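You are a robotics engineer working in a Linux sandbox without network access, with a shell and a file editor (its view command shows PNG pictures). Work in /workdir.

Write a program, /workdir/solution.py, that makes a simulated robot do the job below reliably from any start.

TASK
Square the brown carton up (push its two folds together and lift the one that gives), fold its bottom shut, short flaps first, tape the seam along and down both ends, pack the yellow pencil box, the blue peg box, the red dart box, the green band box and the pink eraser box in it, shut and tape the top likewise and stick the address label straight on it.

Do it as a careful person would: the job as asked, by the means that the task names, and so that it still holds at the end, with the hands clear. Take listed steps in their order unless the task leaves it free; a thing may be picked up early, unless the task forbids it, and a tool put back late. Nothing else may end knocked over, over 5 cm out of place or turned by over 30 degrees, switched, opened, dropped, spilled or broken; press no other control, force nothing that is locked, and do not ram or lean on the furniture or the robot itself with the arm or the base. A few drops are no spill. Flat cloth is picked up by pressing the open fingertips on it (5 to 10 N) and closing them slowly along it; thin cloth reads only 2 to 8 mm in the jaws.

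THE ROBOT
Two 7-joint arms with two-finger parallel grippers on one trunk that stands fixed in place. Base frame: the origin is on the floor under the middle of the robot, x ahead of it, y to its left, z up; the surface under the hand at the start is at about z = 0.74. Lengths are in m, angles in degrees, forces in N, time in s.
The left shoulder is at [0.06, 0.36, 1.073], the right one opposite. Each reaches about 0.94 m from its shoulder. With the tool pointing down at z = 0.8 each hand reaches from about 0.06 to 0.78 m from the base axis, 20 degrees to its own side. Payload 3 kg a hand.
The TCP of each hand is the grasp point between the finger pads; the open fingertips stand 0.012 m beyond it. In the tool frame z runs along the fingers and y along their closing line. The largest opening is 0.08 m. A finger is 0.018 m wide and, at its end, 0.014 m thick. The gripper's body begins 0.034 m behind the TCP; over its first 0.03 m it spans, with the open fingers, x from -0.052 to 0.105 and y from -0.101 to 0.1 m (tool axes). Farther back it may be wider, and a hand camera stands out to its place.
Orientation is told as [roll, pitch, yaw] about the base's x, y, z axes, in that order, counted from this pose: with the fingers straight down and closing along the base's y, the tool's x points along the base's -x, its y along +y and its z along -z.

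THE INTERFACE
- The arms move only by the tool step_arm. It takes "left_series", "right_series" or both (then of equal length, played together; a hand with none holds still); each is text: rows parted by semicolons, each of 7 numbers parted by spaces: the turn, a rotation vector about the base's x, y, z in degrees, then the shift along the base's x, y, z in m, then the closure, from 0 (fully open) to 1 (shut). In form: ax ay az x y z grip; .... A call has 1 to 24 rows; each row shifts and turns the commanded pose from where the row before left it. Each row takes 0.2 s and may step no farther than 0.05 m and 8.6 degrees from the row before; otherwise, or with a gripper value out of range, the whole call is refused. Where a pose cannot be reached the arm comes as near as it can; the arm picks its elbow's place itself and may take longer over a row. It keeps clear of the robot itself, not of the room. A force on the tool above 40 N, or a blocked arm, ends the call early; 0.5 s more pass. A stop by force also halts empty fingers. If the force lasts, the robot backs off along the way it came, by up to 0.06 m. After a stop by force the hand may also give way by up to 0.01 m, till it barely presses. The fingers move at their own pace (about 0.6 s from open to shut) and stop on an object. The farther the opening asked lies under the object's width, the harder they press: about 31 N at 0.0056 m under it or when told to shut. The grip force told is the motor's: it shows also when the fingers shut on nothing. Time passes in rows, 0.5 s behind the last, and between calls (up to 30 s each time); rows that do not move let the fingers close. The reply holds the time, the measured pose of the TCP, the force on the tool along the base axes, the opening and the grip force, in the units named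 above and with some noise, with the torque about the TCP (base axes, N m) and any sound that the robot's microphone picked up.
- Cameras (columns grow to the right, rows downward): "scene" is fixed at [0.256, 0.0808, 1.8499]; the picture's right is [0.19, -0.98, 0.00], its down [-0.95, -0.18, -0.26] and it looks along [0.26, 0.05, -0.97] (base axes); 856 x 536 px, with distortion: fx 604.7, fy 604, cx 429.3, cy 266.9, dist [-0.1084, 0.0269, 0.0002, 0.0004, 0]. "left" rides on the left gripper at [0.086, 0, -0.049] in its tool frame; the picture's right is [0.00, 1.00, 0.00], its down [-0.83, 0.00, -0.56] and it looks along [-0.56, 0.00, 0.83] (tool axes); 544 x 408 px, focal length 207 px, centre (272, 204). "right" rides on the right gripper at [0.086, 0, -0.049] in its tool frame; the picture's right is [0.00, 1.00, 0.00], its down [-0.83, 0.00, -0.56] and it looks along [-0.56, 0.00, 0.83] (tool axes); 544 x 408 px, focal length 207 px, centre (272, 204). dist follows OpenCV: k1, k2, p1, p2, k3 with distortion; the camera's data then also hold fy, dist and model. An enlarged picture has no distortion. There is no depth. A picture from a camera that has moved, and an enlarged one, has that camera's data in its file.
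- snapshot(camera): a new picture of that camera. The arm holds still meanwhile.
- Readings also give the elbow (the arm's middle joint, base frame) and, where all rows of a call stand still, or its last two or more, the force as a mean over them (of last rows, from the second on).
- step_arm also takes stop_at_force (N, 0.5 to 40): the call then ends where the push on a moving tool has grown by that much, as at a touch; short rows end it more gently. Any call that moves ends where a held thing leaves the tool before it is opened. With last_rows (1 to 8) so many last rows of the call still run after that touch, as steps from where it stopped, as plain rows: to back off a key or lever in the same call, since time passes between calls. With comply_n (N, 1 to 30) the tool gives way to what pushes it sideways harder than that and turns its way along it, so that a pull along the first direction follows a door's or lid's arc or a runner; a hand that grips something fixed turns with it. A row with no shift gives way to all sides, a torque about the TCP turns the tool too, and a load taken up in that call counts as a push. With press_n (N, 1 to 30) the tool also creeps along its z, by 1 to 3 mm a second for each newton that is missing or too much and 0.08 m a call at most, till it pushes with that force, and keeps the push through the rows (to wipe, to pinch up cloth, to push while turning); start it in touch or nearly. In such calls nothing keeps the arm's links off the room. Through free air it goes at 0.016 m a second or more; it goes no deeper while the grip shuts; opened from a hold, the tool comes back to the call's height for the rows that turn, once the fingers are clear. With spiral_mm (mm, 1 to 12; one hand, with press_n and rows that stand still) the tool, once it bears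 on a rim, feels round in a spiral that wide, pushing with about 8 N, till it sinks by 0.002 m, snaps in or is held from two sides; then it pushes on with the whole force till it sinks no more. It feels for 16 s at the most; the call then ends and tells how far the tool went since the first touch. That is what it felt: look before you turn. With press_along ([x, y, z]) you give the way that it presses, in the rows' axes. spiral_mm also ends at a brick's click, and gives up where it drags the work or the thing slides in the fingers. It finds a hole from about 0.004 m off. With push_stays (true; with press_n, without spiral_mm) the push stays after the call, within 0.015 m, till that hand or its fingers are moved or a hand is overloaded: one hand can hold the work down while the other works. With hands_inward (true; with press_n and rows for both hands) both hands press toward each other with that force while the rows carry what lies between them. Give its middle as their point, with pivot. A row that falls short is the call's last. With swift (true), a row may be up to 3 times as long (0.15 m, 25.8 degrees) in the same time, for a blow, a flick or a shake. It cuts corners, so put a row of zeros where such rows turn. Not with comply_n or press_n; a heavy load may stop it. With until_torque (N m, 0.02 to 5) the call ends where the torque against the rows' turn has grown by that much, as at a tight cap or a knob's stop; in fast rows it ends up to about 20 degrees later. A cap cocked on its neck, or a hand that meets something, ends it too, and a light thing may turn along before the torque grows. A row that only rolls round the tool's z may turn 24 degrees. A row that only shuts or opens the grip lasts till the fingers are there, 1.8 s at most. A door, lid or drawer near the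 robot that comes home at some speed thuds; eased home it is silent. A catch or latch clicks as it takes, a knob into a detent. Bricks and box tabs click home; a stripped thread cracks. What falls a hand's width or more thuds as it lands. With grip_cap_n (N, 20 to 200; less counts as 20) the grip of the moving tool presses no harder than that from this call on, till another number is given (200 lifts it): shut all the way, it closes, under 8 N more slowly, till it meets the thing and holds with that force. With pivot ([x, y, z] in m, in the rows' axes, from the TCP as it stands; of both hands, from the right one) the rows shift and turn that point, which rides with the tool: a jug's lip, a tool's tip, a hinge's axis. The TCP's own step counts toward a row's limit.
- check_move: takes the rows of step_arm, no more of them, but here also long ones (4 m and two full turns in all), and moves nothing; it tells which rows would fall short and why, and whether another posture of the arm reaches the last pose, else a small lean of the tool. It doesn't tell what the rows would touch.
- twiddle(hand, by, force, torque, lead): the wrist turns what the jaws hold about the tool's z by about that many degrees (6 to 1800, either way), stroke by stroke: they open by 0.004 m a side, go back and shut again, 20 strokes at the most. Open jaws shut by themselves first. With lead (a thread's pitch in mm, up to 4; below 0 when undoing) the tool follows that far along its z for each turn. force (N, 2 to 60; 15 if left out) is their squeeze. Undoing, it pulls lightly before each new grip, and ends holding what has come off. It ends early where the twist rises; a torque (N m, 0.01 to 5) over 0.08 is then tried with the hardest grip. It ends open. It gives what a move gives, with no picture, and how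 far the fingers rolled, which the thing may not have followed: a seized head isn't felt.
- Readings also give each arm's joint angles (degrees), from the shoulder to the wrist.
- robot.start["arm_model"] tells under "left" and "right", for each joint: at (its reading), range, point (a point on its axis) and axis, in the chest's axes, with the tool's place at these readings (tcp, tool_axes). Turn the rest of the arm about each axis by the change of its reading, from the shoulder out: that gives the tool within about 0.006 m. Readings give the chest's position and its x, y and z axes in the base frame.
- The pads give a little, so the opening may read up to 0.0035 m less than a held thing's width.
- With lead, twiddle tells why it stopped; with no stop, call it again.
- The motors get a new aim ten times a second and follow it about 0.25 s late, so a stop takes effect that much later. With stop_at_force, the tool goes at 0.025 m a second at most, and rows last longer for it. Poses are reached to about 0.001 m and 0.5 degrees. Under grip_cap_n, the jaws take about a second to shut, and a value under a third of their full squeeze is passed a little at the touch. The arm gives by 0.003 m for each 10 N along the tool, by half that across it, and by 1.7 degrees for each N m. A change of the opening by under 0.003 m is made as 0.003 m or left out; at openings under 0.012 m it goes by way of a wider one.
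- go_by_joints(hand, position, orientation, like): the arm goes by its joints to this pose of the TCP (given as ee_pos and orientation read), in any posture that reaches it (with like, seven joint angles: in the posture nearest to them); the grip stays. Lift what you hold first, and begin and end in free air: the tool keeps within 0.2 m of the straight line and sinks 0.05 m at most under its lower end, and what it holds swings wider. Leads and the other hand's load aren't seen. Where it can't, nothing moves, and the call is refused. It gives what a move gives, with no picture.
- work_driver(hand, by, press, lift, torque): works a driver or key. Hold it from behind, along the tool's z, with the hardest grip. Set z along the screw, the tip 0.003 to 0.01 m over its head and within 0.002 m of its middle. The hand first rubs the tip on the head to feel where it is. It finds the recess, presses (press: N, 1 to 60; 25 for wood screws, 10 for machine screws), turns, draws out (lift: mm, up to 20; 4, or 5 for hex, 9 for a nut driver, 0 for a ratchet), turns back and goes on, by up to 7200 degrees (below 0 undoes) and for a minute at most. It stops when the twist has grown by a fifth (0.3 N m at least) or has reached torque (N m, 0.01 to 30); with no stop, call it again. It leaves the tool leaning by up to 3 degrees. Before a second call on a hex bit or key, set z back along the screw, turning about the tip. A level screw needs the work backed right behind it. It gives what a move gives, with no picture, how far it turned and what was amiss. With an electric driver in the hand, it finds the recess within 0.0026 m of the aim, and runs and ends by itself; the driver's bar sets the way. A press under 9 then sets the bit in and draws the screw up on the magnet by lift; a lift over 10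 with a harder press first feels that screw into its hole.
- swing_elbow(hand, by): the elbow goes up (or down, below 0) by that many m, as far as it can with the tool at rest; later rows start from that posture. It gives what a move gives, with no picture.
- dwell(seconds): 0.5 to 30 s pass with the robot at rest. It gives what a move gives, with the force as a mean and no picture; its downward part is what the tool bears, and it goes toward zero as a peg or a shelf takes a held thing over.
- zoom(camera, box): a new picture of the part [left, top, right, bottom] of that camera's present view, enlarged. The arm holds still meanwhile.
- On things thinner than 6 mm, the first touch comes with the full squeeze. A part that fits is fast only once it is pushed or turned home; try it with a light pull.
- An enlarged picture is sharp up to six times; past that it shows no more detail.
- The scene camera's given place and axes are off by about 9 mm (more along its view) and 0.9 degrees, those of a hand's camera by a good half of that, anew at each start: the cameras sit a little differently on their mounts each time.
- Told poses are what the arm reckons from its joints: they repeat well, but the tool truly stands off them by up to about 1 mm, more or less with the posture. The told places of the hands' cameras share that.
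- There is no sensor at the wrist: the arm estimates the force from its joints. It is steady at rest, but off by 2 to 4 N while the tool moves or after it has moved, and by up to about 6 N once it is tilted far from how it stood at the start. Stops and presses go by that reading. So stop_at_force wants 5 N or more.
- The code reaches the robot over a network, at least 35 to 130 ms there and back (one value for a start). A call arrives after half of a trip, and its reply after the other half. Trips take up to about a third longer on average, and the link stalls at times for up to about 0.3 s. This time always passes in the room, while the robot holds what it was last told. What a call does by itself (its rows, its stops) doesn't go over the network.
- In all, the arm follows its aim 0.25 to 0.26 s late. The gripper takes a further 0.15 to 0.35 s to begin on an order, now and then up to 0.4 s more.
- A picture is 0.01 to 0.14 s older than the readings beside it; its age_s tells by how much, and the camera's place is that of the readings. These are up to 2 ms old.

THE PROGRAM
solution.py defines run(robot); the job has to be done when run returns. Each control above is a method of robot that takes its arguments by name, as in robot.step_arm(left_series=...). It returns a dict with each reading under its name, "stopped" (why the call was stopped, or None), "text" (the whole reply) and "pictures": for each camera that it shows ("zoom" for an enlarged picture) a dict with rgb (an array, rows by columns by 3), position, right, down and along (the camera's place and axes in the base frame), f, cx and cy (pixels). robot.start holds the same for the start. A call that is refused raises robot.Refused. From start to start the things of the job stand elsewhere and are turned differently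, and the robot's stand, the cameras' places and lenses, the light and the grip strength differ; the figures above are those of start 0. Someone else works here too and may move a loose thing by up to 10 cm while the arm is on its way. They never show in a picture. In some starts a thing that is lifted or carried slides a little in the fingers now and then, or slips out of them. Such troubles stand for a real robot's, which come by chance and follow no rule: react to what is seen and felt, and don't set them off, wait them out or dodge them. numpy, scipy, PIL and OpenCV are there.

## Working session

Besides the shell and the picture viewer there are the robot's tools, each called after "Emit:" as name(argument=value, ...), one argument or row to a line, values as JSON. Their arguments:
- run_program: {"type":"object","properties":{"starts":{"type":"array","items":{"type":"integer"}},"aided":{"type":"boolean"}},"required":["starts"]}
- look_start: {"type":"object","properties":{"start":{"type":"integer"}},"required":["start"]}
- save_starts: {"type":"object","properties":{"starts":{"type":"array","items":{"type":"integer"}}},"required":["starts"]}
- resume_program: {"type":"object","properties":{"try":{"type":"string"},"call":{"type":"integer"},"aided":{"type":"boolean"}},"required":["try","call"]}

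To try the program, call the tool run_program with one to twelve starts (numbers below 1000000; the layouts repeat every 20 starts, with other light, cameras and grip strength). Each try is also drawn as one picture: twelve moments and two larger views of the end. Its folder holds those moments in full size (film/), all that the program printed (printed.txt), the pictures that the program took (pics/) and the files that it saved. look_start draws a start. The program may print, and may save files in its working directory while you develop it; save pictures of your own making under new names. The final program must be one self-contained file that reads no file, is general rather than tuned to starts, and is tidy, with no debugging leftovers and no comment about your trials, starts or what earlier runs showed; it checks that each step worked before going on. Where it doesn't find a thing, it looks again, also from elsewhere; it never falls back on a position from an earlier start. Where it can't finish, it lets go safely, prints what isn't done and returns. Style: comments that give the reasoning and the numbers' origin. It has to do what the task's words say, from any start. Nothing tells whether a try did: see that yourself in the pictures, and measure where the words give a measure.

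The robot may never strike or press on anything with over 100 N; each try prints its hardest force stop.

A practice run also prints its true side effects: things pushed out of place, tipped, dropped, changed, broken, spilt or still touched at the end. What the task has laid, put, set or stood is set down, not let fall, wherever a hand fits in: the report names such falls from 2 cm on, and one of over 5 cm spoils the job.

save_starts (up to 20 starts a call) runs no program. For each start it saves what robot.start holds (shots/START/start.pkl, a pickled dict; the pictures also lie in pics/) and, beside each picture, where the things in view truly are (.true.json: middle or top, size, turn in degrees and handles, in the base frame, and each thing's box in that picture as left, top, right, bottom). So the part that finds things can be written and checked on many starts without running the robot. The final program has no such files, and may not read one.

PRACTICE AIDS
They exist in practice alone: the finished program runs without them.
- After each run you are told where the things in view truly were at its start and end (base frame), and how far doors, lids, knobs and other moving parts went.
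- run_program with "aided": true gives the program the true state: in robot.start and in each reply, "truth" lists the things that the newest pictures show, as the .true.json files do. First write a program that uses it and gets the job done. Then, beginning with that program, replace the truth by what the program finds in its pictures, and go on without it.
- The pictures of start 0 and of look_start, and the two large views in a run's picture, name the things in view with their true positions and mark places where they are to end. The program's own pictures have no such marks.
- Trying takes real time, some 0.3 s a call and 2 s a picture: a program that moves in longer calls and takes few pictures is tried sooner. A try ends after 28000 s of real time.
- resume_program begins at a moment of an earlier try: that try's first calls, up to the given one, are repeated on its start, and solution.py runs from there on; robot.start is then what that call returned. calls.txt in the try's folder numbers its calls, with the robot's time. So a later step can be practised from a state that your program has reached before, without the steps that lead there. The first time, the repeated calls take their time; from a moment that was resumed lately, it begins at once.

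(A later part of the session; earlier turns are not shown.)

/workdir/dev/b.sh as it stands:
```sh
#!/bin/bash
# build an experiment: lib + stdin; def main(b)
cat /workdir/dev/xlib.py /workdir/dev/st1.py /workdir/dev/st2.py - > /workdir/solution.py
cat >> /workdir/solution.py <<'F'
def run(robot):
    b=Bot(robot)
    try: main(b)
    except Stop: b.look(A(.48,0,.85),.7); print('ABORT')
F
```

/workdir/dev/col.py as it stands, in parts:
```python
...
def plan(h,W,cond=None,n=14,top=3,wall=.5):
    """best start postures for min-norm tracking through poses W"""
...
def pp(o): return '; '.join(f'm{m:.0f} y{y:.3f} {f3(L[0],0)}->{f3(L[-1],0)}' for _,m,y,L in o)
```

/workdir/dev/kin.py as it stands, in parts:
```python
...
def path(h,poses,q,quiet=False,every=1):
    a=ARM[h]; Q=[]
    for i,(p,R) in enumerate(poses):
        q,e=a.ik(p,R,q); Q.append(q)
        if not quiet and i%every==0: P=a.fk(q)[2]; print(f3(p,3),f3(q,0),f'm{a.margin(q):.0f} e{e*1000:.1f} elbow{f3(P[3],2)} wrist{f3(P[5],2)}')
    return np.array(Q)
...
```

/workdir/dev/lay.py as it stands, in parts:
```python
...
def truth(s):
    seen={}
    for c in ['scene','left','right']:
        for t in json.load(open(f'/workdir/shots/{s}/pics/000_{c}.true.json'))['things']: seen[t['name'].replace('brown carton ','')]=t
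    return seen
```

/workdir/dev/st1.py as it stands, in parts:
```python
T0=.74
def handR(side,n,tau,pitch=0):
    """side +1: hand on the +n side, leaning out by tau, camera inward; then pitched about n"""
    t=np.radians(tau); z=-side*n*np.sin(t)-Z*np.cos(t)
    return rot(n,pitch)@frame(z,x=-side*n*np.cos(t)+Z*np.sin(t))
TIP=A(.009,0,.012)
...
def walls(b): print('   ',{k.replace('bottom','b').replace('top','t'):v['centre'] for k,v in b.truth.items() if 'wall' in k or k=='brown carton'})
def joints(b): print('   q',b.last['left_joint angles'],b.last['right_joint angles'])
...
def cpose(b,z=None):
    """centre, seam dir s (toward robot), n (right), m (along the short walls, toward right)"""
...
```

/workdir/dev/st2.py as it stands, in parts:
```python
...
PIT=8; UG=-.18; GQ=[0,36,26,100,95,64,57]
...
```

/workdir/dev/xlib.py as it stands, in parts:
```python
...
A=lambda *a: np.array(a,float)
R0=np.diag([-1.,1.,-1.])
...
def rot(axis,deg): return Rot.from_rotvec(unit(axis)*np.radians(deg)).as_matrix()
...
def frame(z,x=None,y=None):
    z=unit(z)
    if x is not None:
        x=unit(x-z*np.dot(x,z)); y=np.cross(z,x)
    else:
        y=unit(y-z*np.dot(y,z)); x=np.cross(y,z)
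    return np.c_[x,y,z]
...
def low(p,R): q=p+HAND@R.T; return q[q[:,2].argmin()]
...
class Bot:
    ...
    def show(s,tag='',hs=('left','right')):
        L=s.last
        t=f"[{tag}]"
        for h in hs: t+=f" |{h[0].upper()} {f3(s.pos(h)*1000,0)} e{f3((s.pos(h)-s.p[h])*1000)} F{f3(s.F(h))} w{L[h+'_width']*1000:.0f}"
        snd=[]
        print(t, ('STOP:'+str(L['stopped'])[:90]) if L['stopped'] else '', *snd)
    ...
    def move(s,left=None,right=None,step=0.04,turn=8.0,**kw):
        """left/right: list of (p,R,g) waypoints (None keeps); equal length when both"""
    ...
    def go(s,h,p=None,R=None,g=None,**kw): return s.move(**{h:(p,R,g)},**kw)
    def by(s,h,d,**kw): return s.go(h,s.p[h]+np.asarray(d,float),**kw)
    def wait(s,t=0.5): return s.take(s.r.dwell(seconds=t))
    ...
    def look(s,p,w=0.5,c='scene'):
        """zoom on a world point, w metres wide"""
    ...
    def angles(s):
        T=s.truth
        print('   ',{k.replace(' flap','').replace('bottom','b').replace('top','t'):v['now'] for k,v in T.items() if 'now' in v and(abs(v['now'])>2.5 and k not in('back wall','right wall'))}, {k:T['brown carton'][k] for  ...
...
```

View /workdir/pics/m.png

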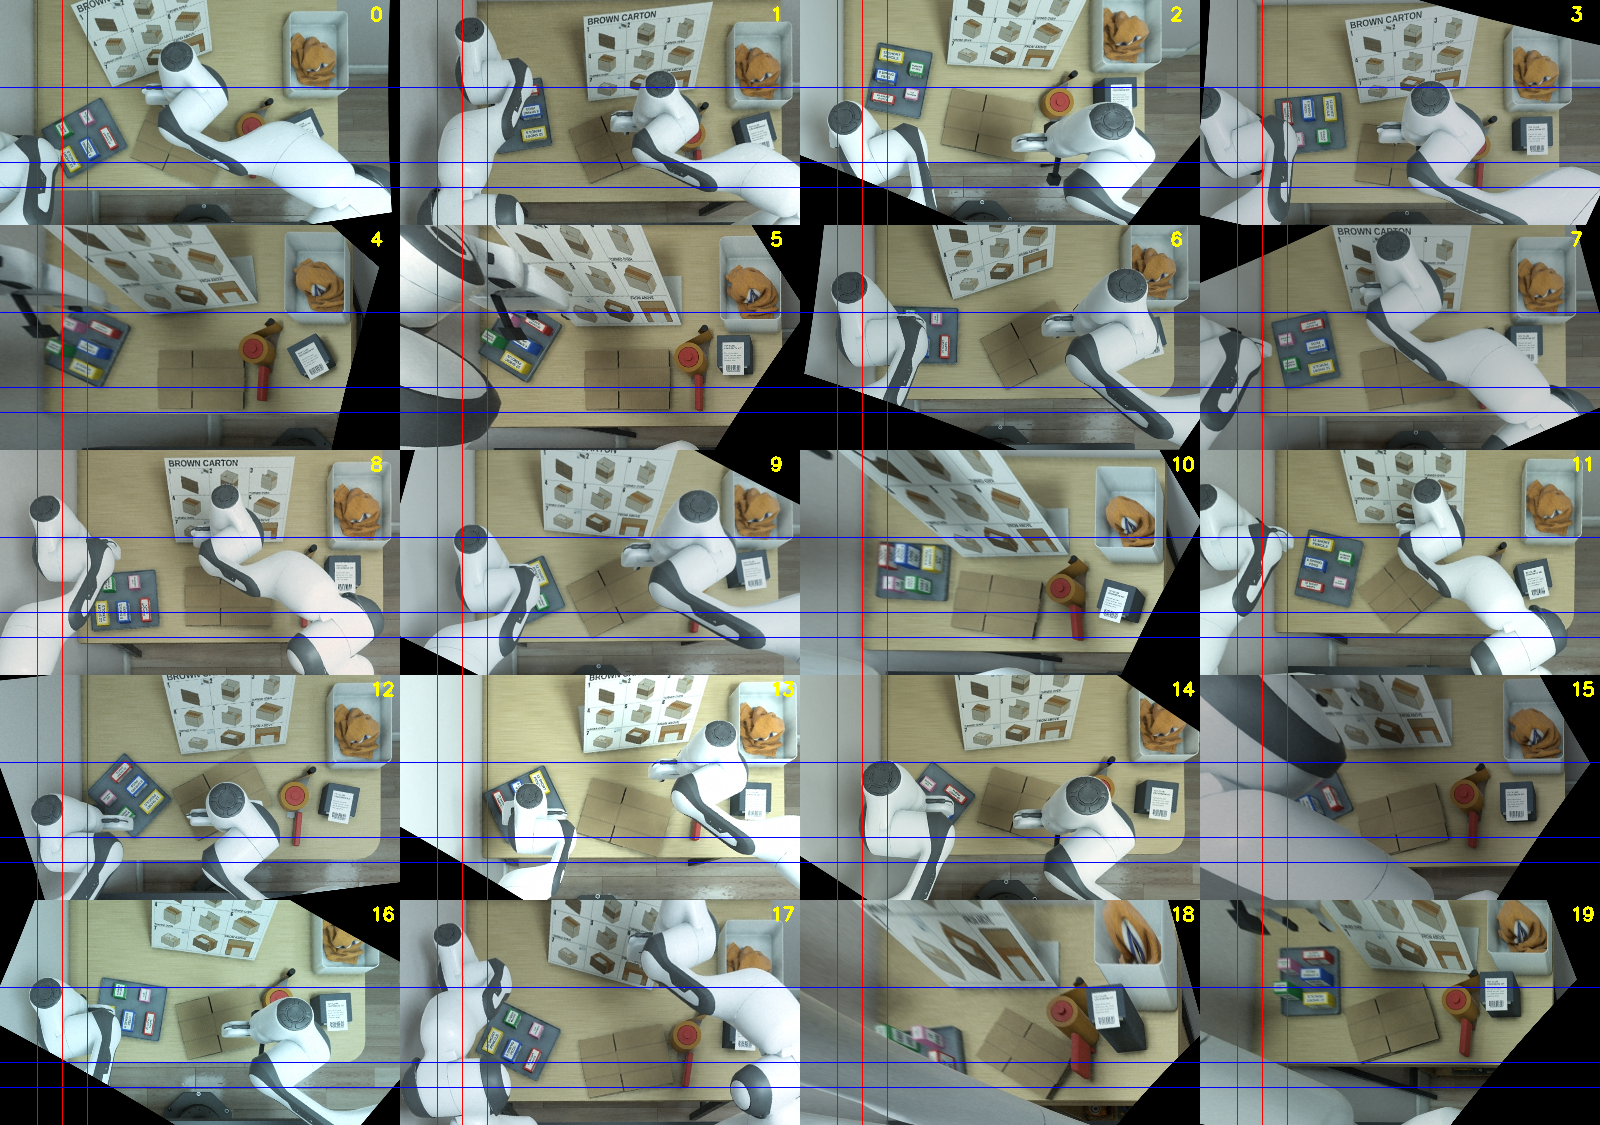

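```bash
cd /workdir; tail -1 runs/047_start8/calls.txt; cat >> dev/st2.py <<'E'
def flipW(c,s,c1,tau=70,g0=30,grip=(.05,.022),pre=.004,N=13):
    n=np.cross(Z,s); o={}
    def st(f,pre,up=0,side=1):
        Q=rot(n,-90*f); a=np.radians(90*f); cc=c+(c1-c)*f; cc[2]=T0+.116*np.cos(a)+.1035*np.sin(a)+up
        R=Q@handR(side,n,tau,g0); return cc+Q@(s*grip[0]+Z*grip[1]+side*n*(.0735-pre))-R@TIP,R,.75
    return st
E
python3 - <<'E'
import sys; sys.path.insert(0,'/workdir/dev')
from col import *
exec(open('/workdir/dev/st1.py').read()); exec(open('/workdir/dev/st2.py').read())
s=-X
for cx in(.445,.47,.56):
    c=A(cx,.05,.856); st=flipW(c,s,c+A(.03,0,0))
    for h,side in(('left',-1),('right',1)):
        W=[st(0,-.04,.12,side)[:2]]+[st(f,0,0,side)[:2] for f in np.linspace(0,1,5)]+[st(1,-.04,.12,side)[:2]]
        print(cx,h,f'{min(low(*w)[2] for w in W):.3f}',pp(plan(h,W,lambda Q:(np.abs(Q[:,0])<70),top=3,n=20)))
E
```

```text
136 189.0 s zoom
0.445 left 0.798 m8 y0.458 (-55,-36,58,166,103,96,7)->(-120,-25,114,130,80,113,93); m7 y0.455 (-61,-44,65,167,107,104,9)->(-115,-31,107,130,84,118,92); m7 y0.453 (-65,-51,69,167,111,111,11)->(-113,-37,103,130,87,123,92)
0.445 right 0.798 m14 y0.000 (54,-16,-29,160,108,50,-1)->(44,14,-35,130,83,93,99); m13 y0.000 (-12,-18,37,161,113,66,5)->(-23,14,35,130,74,80,101); m11 y0.000 (-38,-31,62,163,119,80,11)->(-110,-24,117,130,90,104,98)
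0.47 left 0.798 m12 y0.459 (-63,-35,65,162,104,97,7)->(-123,-31,114,125,84,117,94); m12 y0.456 (-68,-43,70,162,108,105,9)->(-119,-36,109,125,87,122,94); m13 y0.589 (-50,-24,52,161,99,85,5)->(-51,22,52,127,59,82,104)
0.47 right 0.798 m14 y0.000 (-55,-49,77,160,126,97,19)->(-107,-38,109,125,99,116,100); m13 y0.000 (-42,-25,64,158,116,77,9)->(-43,26,58,127,64,70,106); m11 y0.000 (-58,-66,82,162,138,109,29)->(-102,-49,101,126,107,126,102)
0.56 left 0.798 m-6 y0.686 (-64,63,69,120,-149,-33,-151)->(-46,65,55,109,-144,-39,-137); m-5 y0.687 (-65,64,70,120,-151,-32,-149)->(-47,66,56,108,-146,-38,-135); m-6 y0.690 (-66,69,75,119,-164,-31,-137)->(-59,84,65,114,-170,-24,-145)
0.56 right 0.798 m6 y0.000 (-62,15,82,141,97,47,3)->(-31,36,46,108,58,72,113); m4 y0.000 (-66,42,90,141,83,23,3)->(-35,40,52,109,54,69,115); m3 y0.000 (-66,60,93,144,64,7,13)->(-38,42,56,109,51,67,116)
```

```bash
cd /workdir; cat > /tmp/a.py <<'E'
import sys; sys.path.insert(0,'/workdir/dev')
from col import *
exec(open('/workdir/dev/st1.py').read()); exec(open('/workdir/dev/st2.py').read())
s=-X; h=sys.argv[1]; side=1 if h=='right' else -1
for tau in(40,52,65):
  for g0 in(35,50):
    for cx in(.435,.52):
        c=A(cx,.04,.856); st=flipW(c,s,c+A(.04,0,0),tau,g0)
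        W=[st(0,-.03,.05,side)[:2]]+[st(f,0,0,side)[:2] for f in np.linspace(0,1,4)]+[st(1,-.03,.05,side)[:2]]
        print(h[0],tau,g0,cx,f'{min(low(*w)[2] for w in W):.3f}',pp(plan(h,W,lambda Q:(np.abs(Q[:,0])<90)&(Q[:,4]>0),top=1,n=24)))
E
python3 /tmp/a.py left > /tmp/l & python3 /tmp/a.py right > /tmp/r; wait; cat /tmp/l /tmp/r
```

```text
l 40 35 0.435 0.819 m9 y0.490 (36,-18,-5,165,130,23,-17)->(21,24,-16,115,49,96,95)
l 40 35 0.52 0.819 m22 y0.497 (83,-10,-59,152,121,21,-17)->(40,46,-46,92,66,117,93)
l 40 50 0.435 0.810 m4 y0.482 (14,-19,17,170,148,36,-39)->(6,15,3,123,46,79,89)
l 40 50 0.52 0.810 m15 y0.462 (-48,-21,74,159,139,47,-23)->(-129,-42,125,101,67,106,81)
l 52 35 0.435 0.812 m6 y0.482 (10,-16,12,168,118,45,-11)->(0,21,4,122,54,89,94)
l 52 35 0.52 0.812 m20 y0.478 (60,-4,-43,154,110,42,-11)->(35,40,-39,101,70,110,92)
l 52 50 0.435 0.802 m3 y0.481 (15,-15,6,171,131,50,-35)->(7,15,-2,127,57,80,82)
l 52 50 0.52 0.802 m17 y0.482 (13,-3,3,157,124,50,-33)->(6,26,-2,110,56,84,87)
l 65 35 0.435 0.805 m6 y0.476 (-54,-23,68,168,113,80,-9)->(-143,-24,143,127,74,99,85)
l 65 35 0.52 0.805 m22 y0.470 (58,4,-49,152,104,65,-11)->(37,38,-42,110,82,109,90)
l 65 50 0.435 0.794 m3 y0.450 (-62,-33,79,171,126,92,-21)->(-116,-34,114,131,85,106,70)
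l 65 50 0.52 0.794 m20 y0.500 (-9,4,17,154,110,64,-31)->(-9,27,13,115,63,80,82)
r 40 35 0.435 0.819 m12 y0.000 (-20,-23,66,159,137,32,1)->(-118,-39,125,110,71,110,92)
r 40 35 0.52 0.819 m22 y0.000 (-53,-48,89,152,130,56,21)->(-128,-54,124,89,80,120,97)
r 40 50 0.435 0.810 m-3 y0.000 (-28,-54,88,165,157,48,7)->(-107,-35,116,118,72,98,83)
r 40 50 0.52 0.810 m6 y0.000 (-52,-30,91,152,149,44,-15)->(-124,-43,126,99,73,103,88)
r 52 35 0.435 0.812 m16 y0.000 (-86,16,119,158,137,27,-31)->(-118,-36,124,118,80,107,91)
r 52 35 0.52 0.812 m23 y0.000 (-63,-19,92,150,125,53,-1)->(-129,-47,129,99,84,114,96)
r 52 50 0.435 0.802 m9 y0.000 (-16,-15,54,164,147,50,-31)->(-27,22,44,127,52,64,92)
r 52 50 0.52 0.802 m18 y0.000 (77,2,-49,151,137,45,-35)->(49,36,-43,106,77,96,85)
r 65 35 0.435 0.805 m17 y0.000 (-69,40,92,156,122,24,-41)->(-47,39,62,129,51,58,102)
r 65 35 0.52 0.805 m25 y0.000 (-89,-15,111,149,119,67,-7)->(-129,-43,130,109,93,110,94)
r 65 50 0.435 0.794 m15 y0.000 (-70,32,92,159,128,36,-57)->(-48,35,65,133,54,52,87)
r 65 50 0.52 0.794 m27 y0.000 (-55,28,76,147,118,38,-45)->(-33,39,50,116,51,59,92)
```

```bash
cd /workdir; dev/b.sh <<'E'
def main(b):
    h='right'; G=A(.462,-.342,.768); R=R0@rot(Y,PIT)
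    b.by('left',Z*.05); b.go('left',A(.42,.3,1.05),frame(-Z,x=Y)); b.by(h,Z*.06)
    b.joints(h,A(*G[:2],1.15),R,like=[2,-17,0,144,0,61,2]); b.go(h,G+Z*.03); b.go(h,G-Z*.01,stop_at_force=6,step=.01); b.show('down',[h]); b.go(h,g=.3); b.wait(); b.go(h,A(*G[:2],1.0))
    b.look(A(.47,.07,.85),.9); print(b.truth['red tape gun']); c,s,n,m=cpose(b,.856); print(c,s)
    st=flipW(c,s,A(.52,.05,0),58,40)
    def to(*a,step=.015): b.move(left=st(*a,side=-1),right=st(*a,side=1),step=step)
    b.joints('left',*st(0,-.04,.12,-1)[:2],like=[20,-10,0,160,120,45,-15]); b.joints('right',*st(0,-.04,.12,1)[:2],like=[-40,20,70,150,125,40,-30]); joints(b)
    to(0,-.02,0,step=.03); to(0,.005,0,step=.005); b.show('press'); joints(b)
    F=np.linspace(0,1,13)
    b.move(left=[st(f,.005,.008,-1) for f in F[:7]],right=[st(f,.005,.008,1) for f in F[:7]],step=.02); b.show('half'); b.look(c,.6); b.angles()
    b.move(left=[st(f,.005,.008,-1) for f in F[7:]],right=[st(f,.005,.008,1) for f in F[7:]],step=.02); b.show('turned'); joints(b)
    to(1,.005,.001,step=.003); b.show('down'); to(1,-.02,.001,step=.008); to(1,-.05,.1,step=.03); b.look(c,.6); b.angles(); walls(b); joints(b)
E
```

```text
(no output)
```

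Emit:
resume_program(
  try="047_start8",
  call=136,
  aided=true,
)

```text
start 8: the program ran to its end; ended at 193 s after 4 calls; force stops 0; side effects: kit gun is still touched; picture: runs/048_start8/film.png
truly, at the start (base frame, m): brown carton middle [0.478, 0.02, 0.742], turned -90.0 degrees; yellow pencil box middle [0.41, 0.441, 0.754], turned 4.0 degrees; brown carton inside top [0.438, 0.02, 0.813], turned -90.0 degrees; blue peg box middle [0.413, 0.356, 0.76], turned 4.0 degrees; red dart box middle [0.422, 0.272, 0.755], turned 4.0 degrees; green band box middle [0.521, 0.415, 0.761], turned 4.0 degrees; pink eraser box middle [0.528, 0.315, 0.757], turned 4.0 degrees; address label middle [0.522, -0.485, 0.815], turned -90.0 degrees; brown carton back top flap middle [0.559, -0.12, 0.751], turned to 0.0 degrees (shut 90.0, open 0.0); brown carton front top flap middle [0.559, 0.02, 0.742], turned to 0.0 degrees (shut 90.0, open 0.0); brown carton left top flap middle [0.555, 0.05, 0.748], turned to 0.0 degrees (shut 90.0, open 0.0); brown carton back wall middle [0.478, -0.12, 0.751], turned to 178.0 degrees (shut 90.0, open 0.0); brown carton left wall middle [0.478, 0.05, 0.748], turned to 2.0 degrees (shut 90.0, open 0.0); carton leaflet middle [0.788, -0.055, 0.873], turned -90.0 degrees; brown carton back bottom flap middle [0.397, -0.12, 0.751], turned to 0.0 degrees (shut 90.0, open 0.0); brown carton front bottom flap middle [0.397, 0.02, 0.742], turned to 0.0 degrees (shut 90.0, open 0.0)
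truly, at the end (base frame, m): brown carton middle [0.473, 0.14, 0.856], turned 176.0 degrees; yellow pencil box middle [0.41, 0.441, 0.754], turned 4.0 degrees; brown carton inside top [0.468, 0.069, 0.896], turned 176.0 degrees; blue peg box middle [0.413, 0.356, 0.76], turned 4.0 degrees; red dart box middle [0.422, 0.272, 0.755], turned 4.0 degrees; green band box middle [0.521, 0.415, 0.761], turned 4.0 degrees; pink eraser box middle [0.528, 0.315, 0.757], turned 4.0 degrees; address label middle [0.522, -0.485, 0.815], turned -90.0 degrees; red tape gun middle [0.454, -0.078, 1.143], turned 163.0 degrees; brown carton front bottom flap middle [0.47, 0.105, 0.902], turned to 90.3 degrees (shut 90.0, open 0.0); brown carton right bottom flap middle [0.402, 0.073, 0.898], turned to 90.0 degrees (shut 90.0, open 0.0); brown carton right wall middle [0.366, 0.075, 0.856], turned to 89.6 degrees (shut 90.0, open 0.0); brown carton left bottom flap middle [0.534, 0.064, 0.898], turned to 90.0 degrees (shut 90.0, open 0.0); brown carton back bottom flap middle [0.465, 0.032, 0.902], turned to 90.1 degrees (shut 90.0, open 0.0); grey stock tray middle [0.463, 0.36, 0.746], turned 4.0 degrees; brown carton front top flap middle [0.473, 0.14, 0.775], turned to 1.0 degrees (shut 90.0, open 0.0)
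truly, parts that move: brown carton back top flap turns from 90 (shut) to 0 (open) degrees: 0 at the start, 0 to 0 on the way, 0 at the end; brown carton front top flap turns from 90 (shut) to 0 (open) degrees: 0 at the start, 0 to 1.2 on the way, 1 at the end; brown carton left top flap turns from 90 (shut) to 0 (open) degrees: 0 at the start, 0 to 0 on the way, 0 at the end; brown carton back wall turns from 90 (shut) to 0 (open) degrees: 178 at the start, 90.4 to 178 on the way, 90.4 at the end; brown carton left wall turns from 90 (shut) to 0 (open) degrees: 2 at the start, 2 to 89.6 on the way, 89.6 at the end; brown carton back bottom flap turns from 90 (shut) to 0 (open) degrees: 0 at the start, 0 to 90.3 on the way, 90.1 at the end; brown carton front bottom flap turns from 90 (shut) to 0 (open) degrees: 0 at the start, 0 to 90.3 on the way, 90.3 at the end; brown carton right bottom flap turns from 90 (shut) to 0 (open) degrees: 90 at the start, 89.9 to 90 on the way, 90 at the end
[stop] |L (418,296,1049) e(0.0,0.0,0.0) F(0.9,-1.3,-1.4) w0 |R (437,-75,1186) e(0.0,0.0,0.0) F(2.4,2.2,-6.0) w22 STOP:stopped in row 8 (left hand): the arm was blocked (forearm on something outside); the comm
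ABORT
```

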